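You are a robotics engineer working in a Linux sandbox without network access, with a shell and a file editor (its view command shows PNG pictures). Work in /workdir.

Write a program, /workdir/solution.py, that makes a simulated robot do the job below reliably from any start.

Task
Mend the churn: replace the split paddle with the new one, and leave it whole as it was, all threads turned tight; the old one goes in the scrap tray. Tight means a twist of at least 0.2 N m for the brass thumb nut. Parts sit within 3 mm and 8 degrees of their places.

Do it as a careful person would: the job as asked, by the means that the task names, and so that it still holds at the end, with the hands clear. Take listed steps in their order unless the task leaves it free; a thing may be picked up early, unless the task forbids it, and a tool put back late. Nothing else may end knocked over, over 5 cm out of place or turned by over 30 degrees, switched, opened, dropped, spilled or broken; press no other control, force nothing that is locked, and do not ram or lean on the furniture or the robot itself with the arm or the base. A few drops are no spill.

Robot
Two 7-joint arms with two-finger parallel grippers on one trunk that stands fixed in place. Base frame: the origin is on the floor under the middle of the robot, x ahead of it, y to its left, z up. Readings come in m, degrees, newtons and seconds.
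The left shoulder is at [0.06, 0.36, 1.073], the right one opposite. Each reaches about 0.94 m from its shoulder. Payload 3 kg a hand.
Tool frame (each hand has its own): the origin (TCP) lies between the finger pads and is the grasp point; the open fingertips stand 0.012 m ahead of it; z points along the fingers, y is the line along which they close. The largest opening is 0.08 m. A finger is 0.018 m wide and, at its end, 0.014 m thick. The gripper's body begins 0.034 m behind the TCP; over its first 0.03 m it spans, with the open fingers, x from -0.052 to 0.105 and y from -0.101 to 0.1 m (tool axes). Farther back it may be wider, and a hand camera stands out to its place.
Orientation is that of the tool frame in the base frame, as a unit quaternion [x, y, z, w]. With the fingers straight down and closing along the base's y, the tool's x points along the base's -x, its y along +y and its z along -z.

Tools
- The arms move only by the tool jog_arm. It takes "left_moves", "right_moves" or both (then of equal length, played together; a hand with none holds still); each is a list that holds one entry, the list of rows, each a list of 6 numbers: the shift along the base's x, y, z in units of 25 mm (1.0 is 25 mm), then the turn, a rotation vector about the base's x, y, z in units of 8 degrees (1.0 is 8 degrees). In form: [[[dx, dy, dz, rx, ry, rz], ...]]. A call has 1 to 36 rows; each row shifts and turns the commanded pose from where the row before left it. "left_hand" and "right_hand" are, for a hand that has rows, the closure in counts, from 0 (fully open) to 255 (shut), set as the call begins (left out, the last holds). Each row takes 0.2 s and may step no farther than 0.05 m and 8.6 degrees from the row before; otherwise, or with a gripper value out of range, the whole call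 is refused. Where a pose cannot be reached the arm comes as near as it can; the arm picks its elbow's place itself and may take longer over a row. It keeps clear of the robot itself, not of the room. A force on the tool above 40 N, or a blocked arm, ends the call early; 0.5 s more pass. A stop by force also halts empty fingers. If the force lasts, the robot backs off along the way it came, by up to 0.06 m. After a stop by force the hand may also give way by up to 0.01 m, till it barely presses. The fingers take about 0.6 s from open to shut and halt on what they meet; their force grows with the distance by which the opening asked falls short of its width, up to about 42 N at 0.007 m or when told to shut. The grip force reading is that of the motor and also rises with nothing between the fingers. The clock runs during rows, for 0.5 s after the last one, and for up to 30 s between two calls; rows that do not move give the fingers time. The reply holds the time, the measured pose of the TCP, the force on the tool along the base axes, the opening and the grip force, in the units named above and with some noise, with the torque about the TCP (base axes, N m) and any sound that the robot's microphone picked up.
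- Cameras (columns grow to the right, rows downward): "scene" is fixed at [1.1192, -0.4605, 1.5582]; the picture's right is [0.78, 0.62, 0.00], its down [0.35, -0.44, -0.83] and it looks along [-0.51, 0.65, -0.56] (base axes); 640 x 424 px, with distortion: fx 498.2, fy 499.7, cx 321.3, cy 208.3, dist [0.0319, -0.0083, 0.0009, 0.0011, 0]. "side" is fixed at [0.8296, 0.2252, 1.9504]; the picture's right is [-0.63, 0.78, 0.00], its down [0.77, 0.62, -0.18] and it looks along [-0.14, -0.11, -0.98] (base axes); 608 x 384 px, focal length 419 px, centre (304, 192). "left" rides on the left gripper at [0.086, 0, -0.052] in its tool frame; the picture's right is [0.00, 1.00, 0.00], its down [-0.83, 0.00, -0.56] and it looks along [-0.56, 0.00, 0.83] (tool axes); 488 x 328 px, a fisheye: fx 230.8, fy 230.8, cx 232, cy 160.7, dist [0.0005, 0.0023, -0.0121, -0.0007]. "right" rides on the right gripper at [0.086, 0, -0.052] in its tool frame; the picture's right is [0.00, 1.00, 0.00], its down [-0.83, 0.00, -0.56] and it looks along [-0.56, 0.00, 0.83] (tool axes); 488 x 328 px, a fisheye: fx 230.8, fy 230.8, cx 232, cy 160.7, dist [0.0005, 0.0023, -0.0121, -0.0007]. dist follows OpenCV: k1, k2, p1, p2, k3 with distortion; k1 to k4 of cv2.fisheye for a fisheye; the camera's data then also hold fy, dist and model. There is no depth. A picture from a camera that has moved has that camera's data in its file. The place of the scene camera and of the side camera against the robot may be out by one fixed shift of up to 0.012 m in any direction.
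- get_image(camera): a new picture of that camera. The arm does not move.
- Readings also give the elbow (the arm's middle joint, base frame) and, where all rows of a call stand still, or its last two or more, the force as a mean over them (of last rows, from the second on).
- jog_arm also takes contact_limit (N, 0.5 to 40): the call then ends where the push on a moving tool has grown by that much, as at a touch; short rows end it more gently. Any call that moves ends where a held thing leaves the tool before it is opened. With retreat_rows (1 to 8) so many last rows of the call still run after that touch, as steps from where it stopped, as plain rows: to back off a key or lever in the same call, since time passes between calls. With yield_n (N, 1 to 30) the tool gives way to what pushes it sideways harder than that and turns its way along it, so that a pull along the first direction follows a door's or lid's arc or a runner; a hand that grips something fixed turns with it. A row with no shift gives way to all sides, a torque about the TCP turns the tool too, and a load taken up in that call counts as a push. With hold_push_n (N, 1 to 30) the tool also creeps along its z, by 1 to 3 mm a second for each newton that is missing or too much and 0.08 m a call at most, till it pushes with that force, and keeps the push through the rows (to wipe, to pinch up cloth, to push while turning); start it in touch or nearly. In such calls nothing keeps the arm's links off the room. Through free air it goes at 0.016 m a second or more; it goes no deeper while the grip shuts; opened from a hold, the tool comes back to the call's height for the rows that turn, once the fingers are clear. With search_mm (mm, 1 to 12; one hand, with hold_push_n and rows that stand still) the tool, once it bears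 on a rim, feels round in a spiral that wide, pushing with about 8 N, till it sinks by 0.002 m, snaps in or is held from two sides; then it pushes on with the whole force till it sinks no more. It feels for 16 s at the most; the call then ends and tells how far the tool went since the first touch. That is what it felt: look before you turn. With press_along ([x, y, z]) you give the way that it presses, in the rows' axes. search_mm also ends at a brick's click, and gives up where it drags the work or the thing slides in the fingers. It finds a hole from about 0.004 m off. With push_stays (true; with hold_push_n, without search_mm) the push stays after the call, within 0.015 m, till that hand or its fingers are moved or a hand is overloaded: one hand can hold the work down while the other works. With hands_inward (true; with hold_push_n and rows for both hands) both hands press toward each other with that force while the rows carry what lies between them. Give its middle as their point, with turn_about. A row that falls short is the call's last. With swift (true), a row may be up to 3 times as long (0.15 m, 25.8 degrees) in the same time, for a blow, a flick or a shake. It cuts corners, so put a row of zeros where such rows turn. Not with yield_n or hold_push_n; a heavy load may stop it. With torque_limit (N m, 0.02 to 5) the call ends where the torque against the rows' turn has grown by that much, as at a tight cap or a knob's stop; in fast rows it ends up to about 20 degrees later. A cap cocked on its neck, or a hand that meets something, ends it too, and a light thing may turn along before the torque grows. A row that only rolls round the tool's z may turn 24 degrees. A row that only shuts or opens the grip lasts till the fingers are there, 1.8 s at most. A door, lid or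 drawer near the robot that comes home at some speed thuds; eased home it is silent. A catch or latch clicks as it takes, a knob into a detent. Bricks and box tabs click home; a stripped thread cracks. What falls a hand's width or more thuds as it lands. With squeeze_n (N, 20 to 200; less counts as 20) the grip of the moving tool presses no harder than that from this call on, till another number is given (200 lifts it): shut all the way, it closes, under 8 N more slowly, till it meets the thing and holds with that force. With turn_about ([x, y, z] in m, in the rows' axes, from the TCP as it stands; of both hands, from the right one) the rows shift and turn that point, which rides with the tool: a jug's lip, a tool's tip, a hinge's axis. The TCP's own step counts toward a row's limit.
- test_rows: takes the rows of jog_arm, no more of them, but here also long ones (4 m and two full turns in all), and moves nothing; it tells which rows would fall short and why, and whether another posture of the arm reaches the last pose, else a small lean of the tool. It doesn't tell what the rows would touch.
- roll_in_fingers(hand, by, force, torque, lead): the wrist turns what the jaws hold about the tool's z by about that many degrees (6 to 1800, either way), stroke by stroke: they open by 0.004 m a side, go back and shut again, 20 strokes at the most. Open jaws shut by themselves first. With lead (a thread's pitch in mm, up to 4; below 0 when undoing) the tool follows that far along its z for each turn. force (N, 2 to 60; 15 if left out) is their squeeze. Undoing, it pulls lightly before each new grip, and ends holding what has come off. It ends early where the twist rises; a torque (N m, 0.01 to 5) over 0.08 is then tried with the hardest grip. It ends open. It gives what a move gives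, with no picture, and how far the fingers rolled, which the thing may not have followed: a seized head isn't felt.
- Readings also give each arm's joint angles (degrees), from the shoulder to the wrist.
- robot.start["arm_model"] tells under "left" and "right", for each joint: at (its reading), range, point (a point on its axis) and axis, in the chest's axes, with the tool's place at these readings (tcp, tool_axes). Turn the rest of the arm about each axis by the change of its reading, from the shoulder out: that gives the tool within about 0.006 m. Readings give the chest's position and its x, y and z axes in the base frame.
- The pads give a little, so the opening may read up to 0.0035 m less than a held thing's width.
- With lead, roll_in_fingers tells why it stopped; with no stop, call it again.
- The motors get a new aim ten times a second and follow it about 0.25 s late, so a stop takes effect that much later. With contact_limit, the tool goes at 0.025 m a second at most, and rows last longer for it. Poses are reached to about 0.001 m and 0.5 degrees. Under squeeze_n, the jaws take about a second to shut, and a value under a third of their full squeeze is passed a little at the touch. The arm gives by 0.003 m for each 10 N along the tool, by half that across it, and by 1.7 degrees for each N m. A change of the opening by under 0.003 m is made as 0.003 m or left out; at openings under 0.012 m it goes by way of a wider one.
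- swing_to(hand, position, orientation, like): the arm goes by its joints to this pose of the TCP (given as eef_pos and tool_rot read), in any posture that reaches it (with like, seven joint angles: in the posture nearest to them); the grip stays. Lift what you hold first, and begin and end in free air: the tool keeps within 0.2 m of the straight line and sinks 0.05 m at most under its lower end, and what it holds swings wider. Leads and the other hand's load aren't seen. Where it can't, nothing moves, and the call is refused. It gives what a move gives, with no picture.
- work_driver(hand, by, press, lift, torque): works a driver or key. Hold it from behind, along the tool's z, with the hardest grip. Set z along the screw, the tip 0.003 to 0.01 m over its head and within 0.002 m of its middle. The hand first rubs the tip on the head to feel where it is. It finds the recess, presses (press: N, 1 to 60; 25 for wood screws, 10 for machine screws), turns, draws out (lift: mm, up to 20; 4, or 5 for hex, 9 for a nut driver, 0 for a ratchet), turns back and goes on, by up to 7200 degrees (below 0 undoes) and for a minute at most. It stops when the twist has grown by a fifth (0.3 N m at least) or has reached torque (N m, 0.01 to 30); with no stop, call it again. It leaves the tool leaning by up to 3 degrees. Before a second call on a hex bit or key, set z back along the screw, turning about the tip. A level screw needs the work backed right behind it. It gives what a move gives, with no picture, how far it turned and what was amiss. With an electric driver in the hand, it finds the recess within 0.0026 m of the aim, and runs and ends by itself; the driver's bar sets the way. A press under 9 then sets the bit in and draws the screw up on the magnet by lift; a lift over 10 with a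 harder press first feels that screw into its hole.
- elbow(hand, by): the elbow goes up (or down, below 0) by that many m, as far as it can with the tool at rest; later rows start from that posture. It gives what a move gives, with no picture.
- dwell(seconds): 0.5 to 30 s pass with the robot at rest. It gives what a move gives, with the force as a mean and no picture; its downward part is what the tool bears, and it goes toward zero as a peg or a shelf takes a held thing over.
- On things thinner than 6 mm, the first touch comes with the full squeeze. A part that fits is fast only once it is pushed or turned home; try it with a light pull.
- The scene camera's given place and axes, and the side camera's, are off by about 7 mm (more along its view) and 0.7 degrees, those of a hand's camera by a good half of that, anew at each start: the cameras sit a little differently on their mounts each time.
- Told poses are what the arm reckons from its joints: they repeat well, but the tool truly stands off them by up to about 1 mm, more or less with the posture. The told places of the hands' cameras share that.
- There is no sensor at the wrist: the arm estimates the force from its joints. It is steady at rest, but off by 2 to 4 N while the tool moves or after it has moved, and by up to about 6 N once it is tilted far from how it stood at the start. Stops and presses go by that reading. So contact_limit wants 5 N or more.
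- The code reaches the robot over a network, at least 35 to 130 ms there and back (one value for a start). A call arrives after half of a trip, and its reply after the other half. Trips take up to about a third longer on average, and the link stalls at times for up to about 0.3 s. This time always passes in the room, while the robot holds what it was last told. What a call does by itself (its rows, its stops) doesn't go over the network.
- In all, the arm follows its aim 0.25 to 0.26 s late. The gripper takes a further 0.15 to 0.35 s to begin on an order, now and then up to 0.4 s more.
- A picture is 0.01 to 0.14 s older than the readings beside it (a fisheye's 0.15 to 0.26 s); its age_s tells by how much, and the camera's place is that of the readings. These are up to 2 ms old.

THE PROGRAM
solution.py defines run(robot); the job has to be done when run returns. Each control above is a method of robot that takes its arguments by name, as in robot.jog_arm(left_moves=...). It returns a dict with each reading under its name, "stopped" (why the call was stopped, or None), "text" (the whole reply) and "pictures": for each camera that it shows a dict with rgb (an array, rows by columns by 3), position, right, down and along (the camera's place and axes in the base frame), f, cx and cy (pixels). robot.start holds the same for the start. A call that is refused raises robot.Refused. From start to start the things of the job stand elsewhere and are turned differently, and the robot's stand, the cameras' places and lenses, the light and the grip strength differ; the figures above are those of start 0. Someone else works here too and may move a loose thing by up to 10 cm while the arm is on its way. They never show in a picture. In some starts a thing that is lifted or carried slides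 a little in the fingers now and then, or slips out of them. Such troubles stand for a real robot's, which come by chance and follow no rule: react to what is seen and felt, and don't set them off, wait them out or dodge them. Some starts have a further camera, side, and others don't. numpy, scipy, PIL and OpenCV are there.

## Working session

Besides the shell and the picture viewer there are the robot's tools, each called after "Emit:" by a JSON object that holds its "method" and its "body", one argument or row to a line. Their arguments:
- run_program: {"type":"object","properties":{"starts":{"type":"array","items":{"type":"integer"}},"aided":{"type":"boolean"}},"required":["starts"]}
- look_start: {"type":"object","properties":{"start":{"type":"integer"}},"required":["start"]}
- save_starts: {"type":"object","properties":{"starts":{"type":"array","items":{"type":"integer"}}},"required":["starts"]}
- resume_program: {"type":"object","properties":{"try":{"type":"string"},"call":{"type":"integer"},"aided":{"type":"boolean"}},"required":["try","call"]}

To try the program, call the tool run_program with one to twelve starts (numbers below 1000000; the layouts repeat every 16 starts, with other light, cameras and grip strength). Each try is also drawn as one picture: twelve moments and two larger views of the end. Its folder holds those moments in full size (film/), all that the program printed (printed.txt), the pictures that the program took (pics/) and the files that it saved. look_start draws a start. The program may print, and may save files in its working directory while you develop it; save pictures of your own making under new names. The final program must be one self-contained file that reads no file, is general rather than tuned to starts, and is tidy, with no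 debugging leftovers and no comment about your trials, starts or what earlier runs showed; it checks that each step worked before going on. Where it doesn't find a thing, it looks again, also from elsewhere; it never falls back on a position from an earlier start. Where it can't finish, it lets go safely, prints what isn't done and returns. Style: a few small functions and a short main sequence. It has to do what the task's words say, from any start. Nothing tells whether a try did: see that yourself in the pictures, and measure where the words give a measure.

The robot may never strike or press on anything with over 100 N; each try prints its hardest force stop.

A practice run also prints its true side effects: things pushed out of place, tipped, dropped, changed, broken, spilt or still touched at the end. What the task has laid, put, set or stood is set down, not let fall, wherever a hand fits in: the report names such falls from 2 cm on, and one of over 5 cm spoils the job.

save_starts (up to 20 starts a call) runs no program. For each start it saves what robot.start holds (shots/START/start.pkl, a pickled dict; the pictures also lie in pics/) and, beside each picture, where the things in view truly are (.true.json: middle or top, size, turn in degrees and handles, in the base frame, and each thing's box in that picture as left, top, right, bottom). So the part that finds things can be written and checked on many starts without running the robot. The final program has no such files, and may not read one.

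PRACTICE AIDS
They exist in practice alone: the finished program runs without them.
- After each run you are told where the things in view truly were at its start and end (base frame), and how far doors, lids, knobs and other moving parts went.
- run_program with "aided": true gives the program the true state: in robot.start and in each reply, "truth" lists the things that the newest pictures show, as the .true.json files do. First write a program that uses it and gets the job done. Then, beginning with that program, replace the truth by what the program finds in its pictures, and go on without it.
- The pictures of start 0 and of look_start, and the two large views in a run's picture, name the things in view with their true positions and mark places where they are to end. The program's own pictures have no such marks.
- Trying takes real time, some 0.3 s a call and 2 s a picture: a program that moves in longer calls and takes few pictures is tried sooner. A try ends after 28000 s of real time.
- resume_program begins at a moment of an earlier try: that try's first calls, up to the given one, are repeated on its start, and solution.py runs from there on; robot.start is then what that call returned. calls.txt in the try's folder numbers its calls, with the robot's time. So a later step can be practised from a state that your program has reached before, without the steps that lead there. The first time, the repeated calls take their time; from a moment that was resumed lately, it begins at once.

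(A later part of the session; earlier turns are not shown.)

```bash
cd /workdir && wc -l src/*.py && cat src/a_head.py src/b_shapes.py src/c_vision.py
```

```text
   68 src/a_head.py
  117 src/b_shapes.py
  266 src/c_vision.py
  164 src/d_arm.py
  392 src/e_job.py
 1007 total
"""Mend the churn: undo the thumb nut, scrap the split paddle, fit the new one and turn the nut tight.

The parts are found by laying edge models over the hand cameras' pictures.
Poses are 4 x 4 matrices in the base frame; a part's origin is the middle of its foot.
"""
from collections import namedtuple

import cv2
import numpy as np
from numpy.linalg import inv, norm
from scipy.spatial.transform import Rotation

MM = 0.001
TABLE_Z = 0.86
WORKSPACE = np.array([(0.50, 0.95), (-0.40, 0.50)])   # the x and y range in which the churn is looked for
BENCH = np.array([(-0.10, 0.30), (-0.46, 0.46)])      # the bench's top, counted from the churn


class Trouble(Exception):
    """A step that cannot be finished."""


class Slipped(Trouble):
    """The thing that was carried has left the fingers."""


# ---------------------------------------------------------------- poses

def pose(place=(0, 0, 0), yaw=0.0, pitch=0.0, roll=0.0):
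    T = np.eye(4)
    T[:3, :3] = Rotation.from_euler("ZYX", [yaw, pitch, roll], degrees=True).as_matrix()
    T[:3, 3] = place
    return T


def nudge(steps):
    """Poses from rows of a shift (mm) and a rotation vector (degrees)."""
    steps = np.asarray(steps, float)
    T = np.tile(np.eye(4), steps.shape[:-1] + (1, 1))
    T[..., :3, :3] = Rotation.from_rotvec(steps[..., 3:], degrees=True).as_matrix()
    T[..., :3, 3] = steps[..., :3] * MM
    return T


def apply(T, points):
    return points @ T[..., :3, :3].swapaxes(-1, -2) + T[..., None, :3, 3]


def raised(T, height):
    return pose((0, 0, height)) @ T


def heading(T):
    return np.degrees(np.arctan2(T[1, 0], T[0, 0]))


def turn_between(A, B):
    """The rotation vector, in degrees about the base's axes, that takes A to B."""
    return Rotation.from_matrix(B[:3, :3] @ A[:3, :3].T).as_rotvec(degrees=True)


def close(A, B, distance, angle):
    return norm(A[:3, 3] - B[:3, 3]) < distance and norm(turn_between(A, B)) < angle


DOWN = pose(pitch=180)   # fingers straight down, the camera on the robot's side


# ---------------------------------------------------------------- shapes (in mm)

# edges: rows of a point and its edge's direction; solid: a test for inside;
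# bulk: upright blocks to keep clear of, as middle x, y, half length, half width, rounding and height.
Shape = namedtuple("Shape", "edges solid bulk", defaults=[()])


def line(a, b, count):
    a, b = np.array(a, float), np.array(b, float)
    share = np.linspace(0.1, 0.9, count)[:, None]
    return np.hstack([a + (b - a) * share, np.tile((b - a) / norm(b - a), (count, 1))])


def ring(radius, z, count):
    angle = np.arange(count) * 2 * np.pi / count
    c, s, level = np.cos(angle), np.sin(angle), np.zeros(count)
    return np.c_[radius * c, radius * s, level + z, -s, c, level]


def mirrored(axes, *edges):
    """The edges with their mirror images across each of the named axes."""
    edges = np.vstack(edges)
    for axis in axes:
        edges = np.vstack([edges, edges * np.tile([-1 if name == axis else 1 for name in "xyz"], 2)])
    return edges


def fourfold(*edges):
    edges = mirrored("xy", *edges)
    return np.vstack([edges, edges[:, [1, 0, 2, 4, 3, 5]]])


def paddle_solid(x, y, z):
    near, far = np.minimum(abs(x), abs(y)), np.maximum(abs(x), abs(y))
    corner = np.hypot(np.maximum(far - 35, 0), np.maximum(abs(z - 22) - 14, 0))
    return (far > 5.8) & ((far < 12.6) & (abs(z - 22) < 21.6) | (near < 2.5) & (corner < 7.2))


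def nut_solid(x, y, z):
    radius = np.hypot(x, y)
    return (abs(z - 9) < 8.75) & (radius > 4.3) & (radius < np.interp(z, (5.5, 6.3, 17.2, 18), (9.7, 13.7, 13.7, 12.7)))


def churn_solid(x, y, z):
    x, y, radius = abs(x), abs(y), np.hypot(x, y)
    lid = (radius < 51.8) & (z > 72.3) & (z < np.where(radius > 49.3, 85.7, 75))
    clamps = (x < 12) & (y > 46.6) & (y < 62.8) & (abs(z - 87) < 1.3)
    posts = (x < 35) & (y > 35) & (y < 62) & (z < 72)
    return lid | clamps | posts | (np.maximum(x, y) < 4.5) & (z < 160)


def tray_solid(x, y, z):
    return (abs(x) < 79) & (abs(y) < 69) & (z < np.where((abs(x) > 75) | (abs(y) > 65), 21, 3))


def hand_shape(opening):
    """The dark finger pads, and all of the hand that the camera cannot see past."""
    gap = opening / MM / 2

    def solid(x, y, z):
        out, flare = abs(y) - gap, np.clip(-8 - z, 0, 14)
        fingers = (abs(x) < 10) & (z < 10.5) & (z > -36) & (out > 0.7 * flare - 0.5) & (out < 15.5 + flare)
        return fingers | (abs(x) < 22) & (z < -33) & (z > -100)

    return Shape(mirrored("y", line((9.4, gap + 1, 8.2), (9.4, gap + 9.4, 8.2), 8),
                          line((9.4, gap + 9.4, -5), (9.4, gap + 9.4, 8.2), 12),
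                          line((-7.6, gap + 1, -7.05), (-7.6, gap + 8.15, -7.05), 7),
                          line((-7.6, gap + 8.15, -7.05), (9.4, gap + 8.15, -7.05), 10)), solid)


PADDLE = Shape(fourfold(line((13, 3, 44), (13, 13, 44), 3), line((13, 3, 0), (13, 13, 0), 3),
                        line((13, 13, 0), (13, 13, 44), 4), line((5.5, 0, 44), (5.5, 5.5, 44), 3),
                        line((13, 2.9, 44), (36, 2.9, 44), 7), line((13, 2.9, 0.4), (36, 2.9, 0.4), 7),
                        line((43, 2.9, 7), (43, 2.9, 37), 7), line((39.3, 2.9, 42.8), (41.8, 2.9, 40.3), 2),
                        line((39.3, 2.9, 1.4), (41.8, 2.9, 3.9), 2), line((40.7, 0, 2.3), (40.7, 2, 2.3), 2)),
               paddle_solid, [(0, 0, 40, 0, 3, 44), (0, 0, 0, 40, 3, 44), (0, 0, 13, 13, 0, 44)])
NUT = Shape(np.vstack([ring(13, 18, 40), ring(14, 17.2, 40), ring(4, 18, 28), ring(14, 6.3, 40), ring(10, 0, 28),
                       ring(4, 0, 28)]), nut_solid, [(0, 0, 0, 0, 14, 18)])
CRANK = np.vstack([line((64, 48.5, 45), (107, 48.5, 45), 12), line((64, 63.5, 45), (107, 63.5, 45), 12),
                   line((107, 50, 45), (107, 62, 45), 4), line((63, 5, 48), (63, 47, 48), 10)])
CHURN = Shape(np.vstack([ring(52.2, 86, 64), ring(49, 86, 64), ring(52.2, 72, 64), CRANK, mirrored(
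    "xy", line((12.3, 46.2, 88.7), (12.3, 63.2, 88.7), 5), line((0, 63.2, 88.7), (12.3, 63.2, 88.7), 3),
    line((0, 46.2, 88.7), (12.3, 46.2, 88.7), 3), line((50.3, 0, 10), (50.3, 75.1, 10), 12),
    line((0, 75.1, 10), (50.3, 75.1, 10), 8))]), churn_solid,
    [(0, 0, 50, 75, 0, 10), (0, 0, 35, 62, 0, 72), (0, 0, 0, 0, 53, 86), (0, 0, 13, 65, 0, 89),
     (0, 0, 0, 0, 6, 160), (60, 28, 0, 30, 7, 52), (84, 56, 18, 0, 9, 54)])
TRAY = Shape(mirrored("xy", line((80, 0, 22), (80, 62, 22), 12), line((0, 70, 22), (72, 70, 22), 14),
                      line((80, 0, 1), (80, 62, 1), 12), line((0, 70, 1), (72, 70, 1), 14)),
             tray_solid, [(0, 0, 80, 70, 0, 22)])

PADDLE_SEAT = pose((0, 0, 0.104))   # in the churn's frame
NUT_SEAT = pose((0, 0, 0.148))
THREAD_START = pose((0, 0, 0.1555))   # where the nut rests before it is turned
PITCH = 1.25 * MM


def joined(*parts):
    """One shape from pairs of a shape and its pose; the poses only shift upward."""
    lifts = [(shape, T[2, 3] / MM) for shape, T in parts]
    return Shape(np.vstack([shape.edges + [0, 0, lift, 0, 0, 0] for shape, lift in lifts]),
                 lambda x, y, z: np.any([shape.solid(x, y, z - lift) for shape, lift in lifts], axis=0))


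WHOLE_CHURN = joined((CHURN, pose()), (PADDLE, PADDLE_SEAT), (NUT, NUT_SEAT))


def clearance(points, placed):
    """How far each point is from the nearest of the placed shapes."""
    gaps = [np.full(points.shape[:-1], np.inf)]
    for shape, T in placed:
        local = apply(inv(T), points)
        for block in np.array(shape.bulk) * MM:
            across = norm(np.maximum(abs(local[..., :2] - block[:2]) - block[2:4], 0), axis=-1) - block[4]
            gaps.append(np.hypot(np.maximum(across, 0), np.maximum(local[..., 2] - block[5], 0)))
    return np.min(gaps, axis=0)


# ---------------------------------------------------------------- seeing

MOUNT = pose((0.086, 0, -0.0523), pitch=-34.25) @ pose(yaw=90)   # a hand camera in its tool's frame
SIGHT_STEPS = np.r_[0.8, 1.6, 3:130:2.5][:, None] * MM   # from a point toward the camera
CELL = 0.004                                             # of the bench's top view
HAND_STEPS = np.r_[55:120:5][:, None] * MM               # from the camera toward a point
SURE = 0.54                                              # the share of a thing's edges that has to show


class View:
    """A hand camera's picture, with the pose and the opening of its hand."""

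    def __init__(self, picture, tool, opening, mount):
        self.lens, self.tool, self.hand, self.mount = picture, tool, hand_shape(opening), mount
        self.image = cv2.GaussianBlur(picture["rgb"].astype(np.float32), (0, 0), 0.6)
        self.edge_maps = {}

    @property
    def camera(self):
        return self.tool @ self.mount

    def pixels(self, points):
        """Where points that are given in the camera's frame show in the picture."""
        x, y, z = np.moveaxis(points, -1, 0)
        off = np.hypot(x, y) + 1e-9
        angle = np.minimum(np.arctan2(off, z), 1.3)
        scale = angle * np.polyval(np.r_[self.lens["dist"][::-1], 1], angle * angle) / off
        return np.stack([self.lens["cx"] + self.lens["f"] * x * scale,
                         self.lens["cy"] + self.lens["fy"] * y * scale], -1)

    def shows(self, pixels):
        u, v = np.moveaxis(pixels, -1, 0)
        rows, columns = self.image.shape[:2]
        return ((u > 2) & (u < columns - 3) & (v > 2) & (v < rows - 3)
                & (np.hypot(u - self.lens["cx"], v - self.lens["cy"]) < 1.02 * self.lens["f"]))

    def sample(self, pixels):
        return cv2.remap(self.image, pixels.astype(np.float32), None, cv2.INTER_CUBIC,
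                         borderMode=cv2.BORDER_REPLICATE)

    def outline(self, edges, in_camera):
        """Each edge point's pixel and the edge's normal there."""
        at = self.pixels(apply(in_camera, edges[:, :3] * MM))
        along = self.pixels(apply(in_camera, (edges[:, :3] + 0.1 * edges[:, 3:]) * MM)) - at
        return at, along[..., ::-1] * [-1, 1] / (norm(along, axis=-1, keepdims=True) + 1e-9)

    def in_sight(self, points, others=()):
        """Which points show in the picture, hidden neither by the hand nor by the placed shapes."""
        eye = self.camera[:3, 3]
        length = norm(points - eye, axis=-1)[..., None, None]
        way = (points - eye)[..., None, :] / length
        seen = self.shows(self.pixels(apply(inv(self.camera), points)))
        for shape, T, steps in [(self.hand, self.tool, np.minimum(HAND_STEPS, length)),
                                *[(shape, T, np.maximum(length - SIGHT_STEPS, 0.02)) for shape, T in others]]:
            seen &= ~shape.solid(*np.moveaxis(apply(inv(T), eye + way * steps) / MM, -1, 0)).any(axis=-1)
        return seen

    def visible(self, shape, T, others=(), stride=1):
        edges = shape.edges[::stride]
        if shape is self.hand:
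            return edges
        return edges[self.in_sight(apply(T, edges[:, :3] * MM), [(shape, T), *others])]

    def edge_map(self, blur):
        """How clear an edge lies near each pixel, for twelve directions of its normal."""
        if 0 not in self.edge_maps:
            level = np.log(self.image + 25)
            gx, gy = (cv2.Sobel(level, -1, *order, scale=1 / 8) for order in ((1, 0), (0, 1)))
            xx, xy, yy = (gx * gx).sum(2), (gx * gy).sum(2), (gy * gy).sum(2)
            slopes = [np.sqrt(np.abs(np.cos(a) ** 2 * xx + np.sin(2 * a) * xy + np.sin(a) ** 2 * yy))
                      for a in np.arange(12, dtype=np.float32) * np.float32(np.pi / 12)]
            clear = [np.maximum(slopes[i] - 1.7 * slopes[i - 6], 0) for i in range(12)]
            self.edge_maps[0] = np.array([c / (c + 0.04) for c in clear])
        if blur not in self.edge_maps:
            self.edge_maps[blur] = np.array([cv2.GaussianBlur(m, (0, 0), blur) for m in self.edge_maps[0]])
        return self.edge_maps[blur]

    def rate(self, edges, poses, blur):
        """How well the edge points lie on the picture's edges, for each of many poses."""
        at, normal = self.outline(edges, inv(self.camera) @ poses)
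        seen = self.shows(at)
        u, v = np.moveaxis(np.rint(at * seen[..., None]).astype(int), -1, 0)
        way = np.rint(np.arctan2(normal[..., 1], normal[..., 0]) * 12 / np.pi).astype(int) % 12
        return (self.edge_map(blur)[way, v, u] * seen - 0.1).sum(-1) / np.sqrt(len(edges) + 10)

    def snap(self, edges, in_camera, reach):
        """The picture's edge within reach (pixels) of each edge point: its pixel, normal and weight."""
        at, normal = self.outline(edges, in_camera)
        offsets = np.arange(-reach - 1, reach + 1.1, 0.5)
        across = at[:, None] + normal[:, None] * offsets[:, None]
        profile = np.mean([self.sample(across + side * (normal[:, ::-1] * [-1, 1])[:, None])
                           for side in (-1, 0, 1)], axis=0)
        slope = norm(profile[:, 2:] - profile[:, :-2], axis=2)
        before, peak, after = slope[:, :-2], slope[:, 1:-1], slope[:, 2:]
        weight = np.where((peak > before) & (peak >= after) & (peak > 4), peak / (peak + 12), 0)
        exact = offsets[2:-2] + 0.25 * np.clip((before - after) / np.minimum(before - 2 * peak + after, -1e-6), -1, 1)
        best = np.arange(len(at)), (weight * np.exp(-1.4 * (exact / reach) ** 2)).argmax(axis=1)
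        return at + normal * exact[best][:, None], normal, weight[best] * self.shows(at)

    def top_view(self, area, height, others):
        """An area from above at this height: each cell's place, log colour and whether it is in sight."""
        x, y = np.meshgrid(np.arange(*area[0], CELL), np.arange(*area[1], CELL), indexing="ij")
        places = np.dstack([x, y, np.full_like(x, TABLE_Z + height)])
        at = self.pixels(apply(inv(self.camera), places))
        seen = self.in_sight(places)
        near = clearance(places, others) < 0.15
        seen[near] &= self.in_sight(places[near], others)
        colour = np.log(np.maximum(self.sample(at), 0) + 8)
        middle = seen & (abs(x - 0.78) < 0.14) & (abs(y - 0.1) < 0.4)
        wood = np.percentile(colour[middle], 60, axis=0) if middle.any() else colour.mean(axis=(0, 1))
        return places, colour - wood, seen


def search(view, shape, guesses, span, others=()):
    """The best pose within span (mm and degrees) of any of the guesses, from coarse to fine."""
    dice, span = np.random.default_rng(0), np.array(span, float)
    for keep in (4, 2, 1):
        found = []
        for guess in guesses:
            edges = view.visible(shape, guess, others, stride=len(shape.edges) // 250 + 1)
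            pixel = norm(guess[:3, 3] - view.camera[:3, 3]) / view.lens["f"] / MM
            trials = guess @ nudge(dice.uniform(-1, 1, (500, 6)) * span)
            marks = view.rate(edges, trials, float(np.clip(round(0.07 * span[:3].max() / pixel), 0.7, 4)))
            found.append((marks.max(), trials[marks.argmax()]))
        guesses = [T for _, T in sorted(found, key=lambda pair: -pair[0])[:keep]]
        span = span * 0.33
    return guesses[0]


def adjust(sightings, in_camera, doubt):
    """Least squares on edges: the numbers x for which in_camera(x) lays each sighting on its picture.

    A sighting is a view with edge points; doubt is how far each number may plausibly be from zero.
    Also gives the share of the edge points that the pictures bear out.
    """
    doubt = np.array(doubt, float)
    free = np.flatnonzero(doubt)
    x = np.zeros(len(doubt))
    for reach in (4, 3, 2, 1.5, 1.5):
        snaps = [view.snap(edges, T, reach) for (view, edges), T in zip(sightings, in_camera(x))]
        target, normal, weight = (np.concatenate(part) for part in zip(*snaps))

        def misses(numbers):
            at = [view.pixels(apply(T, edges[:, :3] * MM)) for (view, edges), T in zip(sightings, in_camera(numbers))]
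            return ((np.concatenate(at) - target) * normal).sum(axis=1)

        miss = misses(x)
        slope = np.stack([misses(x + 0.001 * step) - miss for step in np.diag(doubt)[free]], axis=1) / 0.001
        step = np.zeros(len(free))
        for _ in range(6):
            trust = weight / (1 + ((miss + slope @ step) / (0.3 * reach)) ** 2)
            step = -np.linalg.solve(slope.T @ (slope * trust[:, None]) + np.eye(len(free)),
                                    slope.T @ (trust * miss) + x[free] / doubt[free])
        x[free] += step * doubt[free]
    return x, np.mean((weight > 0.35) & (abs(misses(x)) < 0.8))


def refine(view, shape, T, doubt, others=()):
    """A shape's exact pose near T, and the share of its edges that the picture bears out."""
    edges = view.visible(shape, T, others)
    if len(edges) < 25:
        return T, 0.0
    x, support = adjust([(view, edges)], lambda x: [inv(view.camera) @ T @ nudge(x)], doubt)
    return T @ nudge(x), support


def mount_from_fingers(view):
    """How the camera truly sits on the hand, from where the finger pads show."""
    starts = [view.tool @ nudge([x, y, z, 0, 0, 0]) for x in (-12, 0, 12) for y in (-12, 0, 12) for z in (-12, 0, 12)]
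    seeming = search(view, view.hand, starts, (7, 7, 7, 0, 0, 0))
    rough = inv(seeming) @ view.camera
    x, support = adjust([(view, view.hand.edges)], lambda x: [inv(rough @ nudge(x))], (4, 4, 4, 0.3, 0.3, 0.3))
    return rough @ nudge(x), support


# The colour cues take a log colour relative to the bench's wood.
def darkness(c):
    return np.clip(-c[..., 1] - 0.4, 0, 0.6) * (c[..., 2] - c[..., 0] < 0.7)


def orange(c):
    return np.clip(c[..., 0] - c[..., 2] - 0.15, 0, 0.4) * (c[..., 0] > c[..., 1] + 0.06)


def brassy(c):
    return np.clip(c[..., 1] - c[..., 2] - 0.15, 0, 0.5)


def blue(c):
    return np.clip(c[..., 2] - c[..., 0] - 0.2, 0, 0.5)


class Thing:
    """Something on the bench: how it looks, how it is held, and where it was last seen.

    The cue, height and radius describe its patch of colour; yaws are the turns worth trying.
    """

    def __init__(self, name, shape, cue, height, radius, yaws, grips=(), width=0.0):
        self.name, self.shape, self.grips, self.width = name, shape, grips, width
        self.cue, self.height, self.radius, self.yaws = cue, height, radius, yaws
        self.area, self.place = WORKSPACE, None


def candidates(view, thing, others, count=4):
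    """The likeliest poses on the bench: where the thing's colour stands out and its edges fit best."""
    places, colour, seen = view.top_view(thing.area, thing.height, others)
    cue = (thing.cue(colour) * seen).astype(np.float32)
    patch, surround = (cv2.GaussianBlur(cue, (0, 0), width * thing.radius / CELL) for width in (0.5, 2))
    stride = int(thing.radius / 0.03) + 1
    places, cue = places[::stride, ::stride].reshape(-1, 3), (patch - surround)[::stride, ::stride].ravel()
    cue[clearance(places, others) < 0.01] = 0
    likely = np.argsort(-cue)[:min(np.sum(cue > max(0.015, 0.2 * cue.max())), 900)]
    if not len(likely):
        return []
    poses = np.array([[pose(yaw=yaw) for yaw in thing.yaws]] * len(likely))
    poses[..., :3, 3] = places[likely, None] - (0, 0, thing.height)
    stride = len(thing.shape.edges) // 320 + 1
    marks = np.array([view.rate(view.visible(thing.shape, T, (), stride), poses[:, i], 1.5)
                      for i, T in enumerate(poses[0])])
    best = []
    for i in np.argsort(-marks.max(axis=0)):
        T = poses[i, marks[:, i].argmax()]
        if len(best) < count and all(not close(T, other, 0.4 * thing.radius, 360) for other in best):
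            best.append(T)
    return best


def find(view, thing, others):
    """The pose of a thing that stands anywhere on the bench, and how well the picture bears it out."""
    fits = [find_near(view, thing, T, others) for T in candidates(view, thing, others)]
    return max(fits, default=(None, 0.0),
               key=lambda fit: (fit[1] >= SURE, view.rate(view.visible(thing.shape, fit[0], others), fit[0], 0)))


def find_near(view, thing, guess, others):
    """As find, for a thing that stands upright close to the guess."""
    turn = 10 if len(thing.yaws) > 1 else 0
    rough = search(view, thing.shape, [guess] * 2, (12, 12, 1, 0, 0, turn), others)
    return refine(view, thing.shape, rough, (3, 3, 1, 0, 0, turn / 2), others)


def find_in_hand(view, thing, grip):
    """As find, for a held thing, which may have slid or tipped between the pads."""
    def fit(T):
        for _ in range(2):
            T, support = refine(view, thing.shape, T, (2, 0.3, 2, 0.3, 3, 0.3))
        return T, support

    as_gripped = fit(view.tool @ inv(grip))
    if as_gripped[1] > 0.72:
        return as_gripped
    tipped = [view.tool @ nudge((0, 0, 0, 0, tip, 0)) @ inv(grip) for tip in range(-30, 31, 6)]
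    slid = [fit(search(view, thing.shape, [T], (9, 0.5, 9, 0.5, 3, 0.5))) for T in tipped]
    return max([as_gripped, *[(T, support - 0.03) for T, support in slid]], key=lambda found: found[1])


def bare_wood(view, area, others):
    """The places on the bench, and how much bare wood lies around each."""
    places, colour, seen = view.top_view(area, 0, others)
    colour = cv2.GaussianBlur(colour, (0, 0), 1)
    plain = (np.ptp(colour, axis=2) < 0.22) & (np.hypot(*np.gradient(colour[..., 1])) < 0.045)
    bare = cv2.distanceTransform(np.pad(seen & plain, 1).astype(np.uint8), cv2.DIST_L2, 5)
    return places, bare[1:-1, 1:-1] * CELL
```

```bash
cd /workdir && cat src/d_arm.py
```

```text
# ---------------------------------------------------------------- the arms

TRAVEL_Z = TABLE_Z + 0.22   # a carried paddle clears the spindle at this height of the TCP
WRIST_REACH = 0.719         # from the shoulder
TWIST = 147                 # how far the last joint may turn to either side of its middle


def lattice(xs, ys, zs):
    return np.stack(np.meshgrid(xs, ys, zs), -1).reshape(-1, 3) * MM


PALM = np.vstack([lattice((-26, 0, 26), range(-100, 101, 20), (-34, -60, -85, -110)),
                  lattice((-52, -39, 45, 65, 85, 105), (-25, 0, 25), (-34, -55, -80))])
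HULL = np.vstack([PALM, lattice((-9, 9), (-38, -20, 20, 38), (4, -15))])


class Arm:
    """One arm with its last readings, the pose it was last told (aim) and its newest picture."""

    def __init__(self, robot, side):
        self.robot, self.side, self.sign = robot, side, 1 if side == "left" else -1
        self.shoulder = np.add(robot.start["chest position"], robot.start["arm_model"][side]["point"][1])
        self.rest = pose((0.42, 0.42 * self.sign, 1.25)) @ DOWN
        self.mount, self.load = MOUNT, None
        self.read(robot.start)
        self.aim = self.tool
        self.view = View(robot.start["pictures"][side], self.tool, self.opening, self.mount)

    def read(self, reply):
        self.tool = pose(reply[self.side + "_eef_pos"])
        self.tool[:3, :3] = Rotation.from_quat(reply[self.side + "_tool_rot"]).as_matrix()
        self.opening, self.stopped = reply[self.side + "_gripper_width"], reply["stopped"]
        self.twist = reply[self.side + "_ft_torque"][2]
        if self.load and self.opening < 0.5 * self.load.width:
            thing, self.load, self.aim = self.load, None, self.tool
            raise Slipped(f"the {thing.name} slipped out of the fingers")
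        return reply

    def look(self):
        picture = self.robot.get_image(camera=self.side)["pictures"][self.side]
        self.view = View(picture, self.tool, self.opening, self.mount)
        return self.view

    def middle_yaw(self, T):
        """The hand's yaw at this place with the last joint in the middle of its range."""
        x, y, _ = T[:3, 3] - self.shoulder
        return np.degrees(np.arctan2(y, x)) - 45 * self.sign

    def numbers(self, T):
        """Place, yaw, pitch and roll of a hand that points down; the yaw is counted from the middle yaw."""
        yaw, pitch, roll = Rotation.from_matrix((T @ inv(DOWN))[:3, :3]).as_euler("ZYX", degrees=True)
        middle = self.middle_yaw(T)
        return np.r_[T[:3, 3], middle + (yaw - middle + 180) % 360 - 180, pitch, roll]

    def wrist(self, T):
        flange = T[:3, 3] - 0.207 * T[:3, 2]
        back = np.cross(T[:3, 2], np.cross(self.shoulder - flange, T[:3, 2]))
        return flange + 0.088 * back / norm(back)

    def spare_reach(self, T):
        return WRIST_REACH - norm(self.wrist(T) - self.shoulder)

    def within_reach(self, T):
        """The pose, drawn toward the shoulder as far as it has to be."""
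        for _ in range(3):
            way = (self.shoulder - T[:3, 3]) * (1, 1, 0)
            T = pose(way / norm(way) * max(0.008 - self.spare_reach(T), 0)) @ T
        return T

    def above(self, T):
        return self.within_reach(raised(T, max(TRAVEL_Z - T[2, 3], 0)))

    def room(self, T, placed):
        """The least gap between the hand or wrist and the bench or the placed shapes."""
        hand, wrist = apply(T, HULL), self.wrist(T)
        forearm = np.linspace(wrist, wrist + 0.3 * (self.shoulder - wrist), 8)
        return min(hand[:, 2].min() - TABLE_Z, clearance(hand, placed).min(), clearance(forearm, placed).min() - 0.065)

    def can_work(self, T, lift, placed, margin):
        """Whether the hand can come down to this pose with a margin, the last stretch (lift) straight."""
        top, twist = raised(T, lift), abs(self.numbers(T)[3] - self.middle_yaw(T))
        if min(self.spare_reach(T), self.spare_reach(top), (TWIST + 12 - twist) * MM) < margin:
            return False
        way = [T, raised(T, lift / 2), top, *self.path(top, self.above(top), 0.03)]
        return all(self.room(step, placed) > margin for step in way)

    def path(self, A, B, step):
        a, b = self.numbers(A), self.numbers(B)
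        count = int(np.ceil(max(norm(b[:3] - a[:3]) / step, norm(b[3:] - a[3:]) / 7.5, 1e-6)))
        return [pose(x[:3], *x[3:]) @ DOWN for x in np.linspace(a, b, count + 1)[1:]]

    def follow(self, path, opening=None, **options):
        """Plays a path of poses; False if the arm was stopped on the way."""
        if opening is not None:
            options[self.side + "_hand"] = round(255 * (1 - opening / 0.08))
        for first in range(0, len(path), 36):
            steps = [self.aim, *path[first:first + 36]]
            rows = [np.r_[(B - A)[:3, 3] / 0.025, turn_between(A, B) / 8].tolist() for A, B in zip(steps, steps[1:])]
            self.aim = steps[-1]
            self.read(self.robot.jog_arm(**{self.side + "_moves": [rows]}, **options))
            if self.stopped or "hold_push_n" in options or not close(self.aim, self.tool, 0.007, 4):
                self.aim = self.tool
            if self.stopped:
                return False
        return True

    def travel(self, goal, opening=None):
        """Goes to the goal, by way of the travel height unless it is near."""
        for _ in range(3):
            path, near = [], close(self.aim, goal, 0.03, 15)
            if not near:
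                start, end = self.above(self.aim), self.above(goal)
                path = self.path(self.aim, start, 0.035) + [self.within_reach(T) for T in self.path(start, end, 0.035)]
            path += self.path((path or [self.aim])[-1], goal, 0.03) + [goal]
            if self.follow(path, opening) and close(self.tool, goal, 0.005, 3):
                return
        raise Trouble(f"the {self.side} arm does not get to its place")

    def settle(self, goal, tolerance):
        """Goes to a goal nearby and takes out what the arm falls short by."""
        if not close(self.aim, goal, 0.3 * MM, 0.2):
            self.follow(self.path(self.aim, goal, 0.02))
        for _ in range(3):
            if close(self.tool, goal, tolerance, 0.8):
                return
            aim = self.numbers(self.aim) + 0.7 * (self.numbers(goal) - self.numbers(self.tool))
            self.follow(self.path(self.aim, pose(aim[:3], *aim[3:]) @ DOWN, 0.02))

    def feel(self, rise, force):
        """Goes straight up (or down) till something resists; False if it does."""
        return self.follow(self.path(self.aim, raised(self.aim, rise), 0.005), contact_limit=force)

    def lower(self, height, slack):
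        """Feels its way down to a height of the TCP; whether it came within slack of it."""
        for _ in range(2):
            self.feel(height - self.tool[2, 3], 8)
            if self.tool[2, 3] < height + slack:
                return True
        return False

    def lift(self, rise):
        self.follow(self.path(self.aim, raised(self.aim, rise), 0.02))

    def roll(self, angle, rise=0.0, **options):
        """Turns the hand about the upright through its TCP; False if it was stopped."""
        shares = np.linspace(0, 1, int(abs(angle) // 23) + 2)[1:]
        place = self.aim[:3, 3]
        return self.follow([pose(place + (0, 0, rise * s), angle * s) @ pose(-place) @ self.aim for s in shares],
                           **options)

    def grip(self, thing):
        """Shuts the fingers; whether they have met the thing."""
        self.follow([self.aim], opening=0)
        return abs(self.opening - thing.width) < 0.0035

    def release(self, opening):
        self.load = None
        for _ in range(3):
            self.follow([self.aim], opening)
            if self.opening > opening - 0.004:
                return
        raise Trouble(f"the {self.side} hand does not open")
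```

```bash
cd /workdir && cat src/e_job.py
```

```text
# ---------------------------------------------------------------- the workplace

HOVER = 0.05          # the hand looks at a thing from this far above its grip
SPINDLE_LIFT = 0.07   # draws a paddle clear of the spindle
GAPE = 0.046          # the opening with which the hand comes down
MARGINS = (0.009, 0.003)   # in reach and room: the one preferred, and the least
NUT_GRIP = pose((0, 0, 0.016))
LOOKOUTS = [("left", 0.52, 0.15), ("left", 0.55, -0.08), ("left", 0.52, 0.42), ("left", 0.68, 0.2),
            ("right", 0.52, -0.25), ("right", 0.68, -0.15)]

# Where a thing may be put: places in the frame of what it goes onto (None for the bench), the best first;
# the step of the turns that will do; how far it comes straight down; how much too high it may come to rest.
Target = namedtuple("Target", "onto places step lift slack")


def grips(shape, place, yaws):
    """The hand's poses in a thing's frame, each with a mark for how awkward it is."""
    options = [(abs(lean) + flip / 15, pose(yaw=yaw) @ place @ pose(pitch=-lean) @ pose(yaw=flip) @ DOWN)
               for lean in range(-21, 36, 7) for flip in (0, 180) for yaw in yaws]
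    return [(mark, grip) for mark, grip in options if clearance(apply(grip, PALM), [(shape, pose())]).min() > 0.004]


def turned(T, step):
    return [T @ pose(yaw=yaw) for yaw in range(0, 360, step)]


class Job:
    """The arms and the things of the job."""

    def __init__(self, robot):
        self.arms = {side: Arm(robot, side) for side in ("left", "right")}
        self.arm = self.arms["left"]
        vanes = grips(PADDLE, pose((-0.031, 0, 0.032)), range(0, 360, 90))
        self.churn = Thing("churn", CHURN, darkness, 0.06, 0.07, range(0, 360, 20))
        self.tray = Thing("scrap tray", TRAY, blue, 0.012, 0.07, range(0, 180, 15))
        self.old = Thing("split paddle", PADDLE, darkness, 0.025, 0.035, range(0, 90, 15), vanes, 0.006)
        self.new = Thing("new paddle", PADDLE, orange, 0.025, 0.035, range(0, 90, 15), vanes, 0.006)
        self.nut = Thing("thumb nut", NUT, brassy, 0.01, 0.014, [0], grips(NUT, NUT_GRIP, range(0, 360, 30)), 0.0272)

    def around(self, thing=None):
        """The shapes and places of all other things that stand somewhere."""
        return [(other.shape, other.place) for other in (self.churn, self.tray, self.old, self.new, self.nut)
                if other is not thing and other.place is not None]

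    def use(self, arm):
        """Gives the bench to this arm; the other one withdraws."""
        for other in self.arms.values():
            if other is not arm and not close(other.aim, other.rest, 0.01, 5):
                other.travel(other.rest)
        self.arm = arm
        return arm


def outlooks(job):
    """The newest picture, and then one from each lookout. A hand that holds something does all the looking."""
    yield job.arm.view
    for side, x, y in LOOKOUTS:
        if side == job.arm.side or not job.arm.load:
            arm = job.use(job.arms[side])
            arm.travel(arm.within_reach(pose((x, y, 1.22)) @ DOWN), None if arm.load else 0.08)
            yield arm.look()


def spot(job, view, thing):
    """Whether the picture shows the thing, where it was or elsewhere; its place is brought up to date."""
    others = job.around(thing)
    place, support = find_near(view, thing, thing.place, others) if thing.place is not None else (None, 0)
    if support < SURE + 0.1:
        place, support = max((place, support), find(view, thing, others), key=lambda fit: fit[1])
    if support >= SURE:
        thing.place = place
    return support >= SURE


def seek(job, thing):
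    if not any(spot(job, view, thing) for view in outlooks(job)):
        raise Trouble(f"the {thing.name} is nowhere to be seen")


def parking(job, thing):
    """Places on bare wood for a thing: roomy, near the churn and in easy reach."""
    places, bare = job.wood
    room = np.minimum(bare, clearance(places, job.around(thing))) - thing.radius
    marks = (4 * np.minimum(room, 0.055) - 0.3 * norm(places - job.churn.place[:3, 3], axis=-1)
             - np.maximum(norm(places[..., :2] - job.arm.shoulder[:2], axis=-1) - 0.68, 0))
    best = places[room > 0.025][np.argsort(-marks[room > 0.025])]
    return Target(None, [pose(place) for place in best[:40]], 30, HOVER, 0.005)


# ---------------------------------------------------------------- carrying

def frame_of(target):
    return target.onto.place if target.onto else pose()


def goal_for(job, arm, thing, grip, target, margins):
    """The best goal that the hand can serve with this grip, in the target's frame, or None."""
    frame, others = frame_of(target), job.around(thing)
    for margin in margins:
        for place in target.places:
            for goal in sorted(turned(place, target.step), key=lambda T: abs(arm.numbers(frame @ T @ grip)[3])):
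                if arm.can_work(frame @ goal @ grip, target.lift, others, margin):
                    return goal
    return None


def plan(job, thing, target):
    """The arm, grip and straight lift to take a thing with: suited to the target if that can be."""
    options = [(mark + 15 * (arm.side == "right") + abs(arm.numbers(thing.place @ grip)[3]) / 15, arm, grip)
               for arm in job.arms.values() for mark, grip in thing.grips]
    options.sort(key=lambda option: option[0])
    draw = HOVER if thing.place[2, 3] < TABLE_Z + 0.05 else SPINDLE_LIFT
    for direct in (True, False):
        for margin in MARGINS:
            for _, arm, grip in options:
                if arm.can_work(thing.place @ grip, draw, job.around(thing), margin):
                    if not direct or goal_for(job, arm, thing, grip, target, [margin]) is not None:
                        return arm, grip, draw
    raise Trouble(f"neither hand gets at the {thing.name}")


def pick(job, thing, target):
    """Takes a thing up; it is looked at once more from just above, since it may have been moved."""
    for _ in range(7):
        arm, grip, draw = plan(job, thing, target)
        top = raised(thing.place @ grip, HOVER)
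        job.use(arm).travel(top, GAPE)
        arm.look()
        seek(job, thing)
        hold = thing.place @ grip
        if not (close(arm.tool, raised(hold, HOVER), 0.012, 8) and arm.can_work(hold, draw, job.around(thing), 0)):
            continue
        arm.settle(raised(hold, HOVER), 1.2 * MM)
        if arm.lower(hold[2, 3], 0.003) and arm.grip(thing):
            arm.load, arm.held = thing, grip
            if arm.feel(draw, 15):
                return
        arm.release(GAPE)
        arm.lift(top[2, 3] - arm.aim[2, 3])
    raise Trouble(f"the {thing.name} cannot be picked up")


def sight(job, target):
    """Looks how the held thing sits in the fingers, and gives the target's frame as the same picture shows it."""
    arm = job.arm
    carried, support = find_in_hand(arm.look(), arm.load, arm.held)
    if support >= SURE:
        arm.held = inv(carried) @ arm.tool
    arm.load.place = arm.tool @ inv(arm.held)
    if target.onto is job.churn:
        place, support = find_near(arm.view, job.churn, job.churn.place, job.around(job.churn))
        return place if support >= SURE else job.churn.place
    if target.onto:
        seek(job, target.onto)
    return frame_of(target)


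def lower_onto(job, target, height):
    """Lowers the held thing till it rests; on the spindle it feels round for the hole if it has to."""
    arm = job.arm
    if arm.lower(height - 0.003, 0.003 + target.slack):
        return True
    if target.onto is job.churn:
        arm.follow([arm.aim] * 2, hold_push_n=7, search_mm=4, press_along=[0, 0, -1])
    return arm.tool[2, 3] < height + target.slack


def put(job, target):
    """Sets the held thing down and lets go; False if the hand cannot serve the target as it holds the thing."""
    arm, thing = job.arm, job.arm.load
    for _ in range(7):
        goal = goal_for(job, arm, thing, arm.held, target, MARGINS)
        if goal is None:
            return False
        arm.travel(raised(frame_of(target) @ goal @ arm.held, target.lift))
        goal = sight(job, target) @ goal
        hand = goal @ arm.held
        top = raised(hand, target.lift)
        if not (close(arm.tool, top, 0.012, 8) and arm.can_work(hand, target.lift, job.around(thing), 0)):
            continue
        arm.settle(top, target.slack / 4)
        if lower_onto(job, target, hand[2, 3]):
            thing.place = goal
            arm.release(GAPE)
            arm.lift(HOVER)
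            return True
        arm.feel(top[2, 3] - arm.aim[2, 3], 20)
        if not target.onto:
            target = target._replace(places=[T for T in target.places if not close(T, goal, 0.08, 360)])
    return False


def carry(job, thing, target):
    """Brings a thing to the target and sees that it is there; takes it up again if it is not."""
    for _ in range(6):
        try:
            if not job.arm.load:
                pick(job, thing, target)
            arrived = put(job, target)
            if not arrived and not put(job, parking(job, thing)):
                raise Trouble(f"the {thing.name} cannot be set down")
        except Slipped as slip:
            print(f"{slip}; looking for it")
            job.arm.release(0.08)
            arrived, thing.place = False, None
        meant = thing.place
        job.arm.look()
        seek(job, thing)
        if arrived and close(thing.place, meant, 0.003 if target.onto is job.churn else 0.015, 360):
            return
    raise Trouble(f"the {thing.name} does not stay in its place")


# ---------------------------------------------------------------- the thumb nut on its stud

STROKE = 2 * TWIST
CLIMB = PITCH * STROKE / 360
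TIGHT = 0.27   # N m, with something in hand for the error of the reading


def take_hold(job, way):
    """Grips the nut on its stud, with the wrist wound back for a full stroke (way 1 undoes, -1 tightens)."""
    arm = job.use(job.arms["left"])
    hold = pose(job.nut.place[:3, 3]) @ NUT_GRIP
    yaw = arm.middle_yaw(hold) - way * TWIST
    if not close(arm.aim, hold, 0.07, 360):
        arm.travel(raised(hold, HOVER) @ DOWN, GAPE)
    arm.roll(yaw - arm.numbers(arm.aim)[3])
    hold = hold @ pose(yaw=yaw) @ DOWN
    if arm.aim[2, 3] > hold[2, 3] + 0.006:
        arm.settle(raised(hold, 0.025), 1.0 * MM)
        arm.lower(hold[2, 3], 0.003)
    arm.settle(hold, 1.2 * MM)
    if not arm.grip(job.nut):
        raise Trouble("the fingers do not find the thumb nut on its stud")


def twist_borne(job):
    """Leans on the nut in small steps, and gives the twist that it stood.

    The reading drifts as the arm moves, so the twist is what it loses when the fingers open at rest.
    """
    arm, borne = job.arm, 0.0
    take_hold(job, -1)
    slack = arm.twist
    for _ in range(60):
        arm.roll(-2)
        if arm.twist - slack > TIGHT:
            loaded = arm.twist
            arm.release(0.038)
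            slack, borne = arm.twist, loaded - arm.twist
            if borne > TIGHT:
                return borne
            arm.grip(job.nut)
    arm.release(0.038)
    return borne


# ---------------------------------------------------------------- the steps

def calibrate(job):
    """Finds how each camera sits on its hand, from where the fingers show."""
    for arm in job.arms.values():
        arm.mount, support = mount_from_fingers(arm.view)
        if support < 0.6:
            job.use(arm).travel(pose((0.6, 0.25 * arm.sign, 1.15)) @ DOWN)
            arm.mount, support = mount_from_fingers(arm.look())
        arm.view.mount = arm.mount
    job.use(job.arms["left"])


def place_churn(job, place):
    job.churn.place, job.old.place, job.nut.place = place, place @ PADDLE_SEAT, place @ NUT_SEAT
    for thing in (job.tray, job.old, job.new, job.nut):
        thing.area = place[:2, 3:] + BENCH


def measure_churn(job, whole):
    """Looks at the churn closely from two opposite sides, which also trues up the left camera."""
    arm = job.use(job.arms["left"])
    arm.travel(pose(job.nut.place[:3, 3]) @ raised(NUT_GRIP, 0.04) @ DOWN, GAPE)
    views = [arm.look()]
    churn, _ = find_near(arm.view, whole, whole.place, ())
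    arm.roll(-170)
    arm.follow([arm.aim])
    views.append(arm.look())
    sightings = [(view, view.visible(whole.shape, churn)) for view in views]
    x, support = adjust(sightings, lambda x: [inv(view.tool @ nudge(x[6:]) @ arm.mount) @ churn @ nudge(x[:6])
                                              for view in views], (2, 2, 1, 0, 0, 1, 0.3, 0.3, 0.3, 0.5, 0.5, 0.5))
    if support >= SURE:
        arm.mount = nudge(x[6:]) @ arm.mount
        place_churn(job, churn @ nudge(x[:6]))
    return support >= SURE


def survey(job):
    """Finds the churn, bare wood for the nut, the tray and the new paddle."""
    for _ in range(3):
        job.churn.place = job.old.place = job.nut.place = None
        whole = Thing("churn", WHOLE_CHURN, darkness, 0.06, 0.07, range(0, 360, 20))
        seek(job, whole)
        whole.place = max((find_near(job.arm.view, whole, T, ()) for T in turned(whole.place, 90)),
                          key=lambda fit: fit[1])[0]
        place_churn(job, whole.place)
        for view in outlooks(job):
            job.wood = [part[::5, ::5] for part in bare_wood(view, job.nut.area, job.around())]
            if len(parking(job, job.new).places) > 10:
                break
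        seek(job, job.tray)
        seek(job, job.new)
        if measure_churn(job, whole):
            return
    raise Trouble("the churn does not show clearly from close by")


def undo_nut(job):
    """Unscrews the nut stroke by stroke, till a light pull brings it away."""
    arm = job.arms["left"]
    for _ in range(16):
        take_hold(job, 1)
        if arm.roll(STROKE, CLIMB):
            job.nut.place = raised(job.nut.place, CLIMB)
        if arm.feel(0.02, 8):
            arm.load, arm.held = job.nut, NUT_GRIP @ DOWN
            return
        arm.release(0.038)
    raise Trouble("the thumb nut does not come off")


def park_nut(job):
    carry(job, job.nut, parking(job, job.nut))


def scrap_old_paddle(job):
    floor = [pose((x, y, 0.005)) for x, y in [(0, 0), (0, 0.015), (0, -0.015), (0.02, 0), (-0.02, 0)]]
    carry(job, job.old, Target(job.tray, floor, 30, HOVER, 0.007))


def fit_new_paddle(job):
    carry(job, job.new, Target(job.churn, [PADDLE_SEAT], 90, SPINDLE_LIFT, 0.0025))


def seat_nut(job):
    carry(job, job.nut, Target(job.churn, [THREAD_START], 30, 0.02, 0.0025))


def tighten_nut(job):
    """Runs the nut down till the pads slip on it, sees that it is home, and measures the twist."""
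    arm, home = job.arms["left"], job.churn.place @ NUT_SEAT
    gap = THREAD_START[2, 3] - NUT_SEAT[2, 3]
    for _ in range(4):
        for _ in range(int(gap / CLIMB) + 2):
            job.nut.place = raised(home, gap)
            take_hold(job, -1)
            arm.roll(-STROKE, -min(CLIMB, gap))
            arm.release(0.038)
            gap = max(gap - CLIMB, 0)
        twist = twist_borne(job)
        arm.lift(0.03)
        seen, support = find_near(arm.look(), job.nut, home, job.around(job.nut))
        gap = max(seen[2, 3] - home[2, 3], 0) if support >= SURE else 0
        if twist > TIGHT and support >= SURE and close(seen, home, 0.002, 360):
            print(f"The thumb nut is home and stands a twist of {twist:.2f} N m.")
            return
    raise Trouble("the thumb nut does not turn tight")


def withdraw(job):
    """Sets down what is still held, and takes both hands clear."""
    if job.arm.load and not put(job, parking(job, job.arm.load)):
        job.arm.feel(TABLE_Z - job.arm.aim[2, 3], 8)
    job.arm.release(GAPE)
    job.arm.lift(0.02)
    job.use(None)


STEPS = (calibrate, survey, undo_nut, park_nut, scrap_old_paddle, fit_new_paddle, seat_nut, tighten_nut)


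def run(robot):
    job, left = Job(robot), list(STEPS)
    try:
        while left:
            left[0](job)
            left.pop(0)
        print("The churn is mended.")
    except (Trouble, robot.Refused) as why:
        print(f"Stopped: {why}. Not done:", ", ".join(step.__name__.replace("_", " ") for step in left))
    try:
        withdraw(job)
    except (Trouble, robot.Refused) as why:
        print(f"The hands are not clear: {why}")
```

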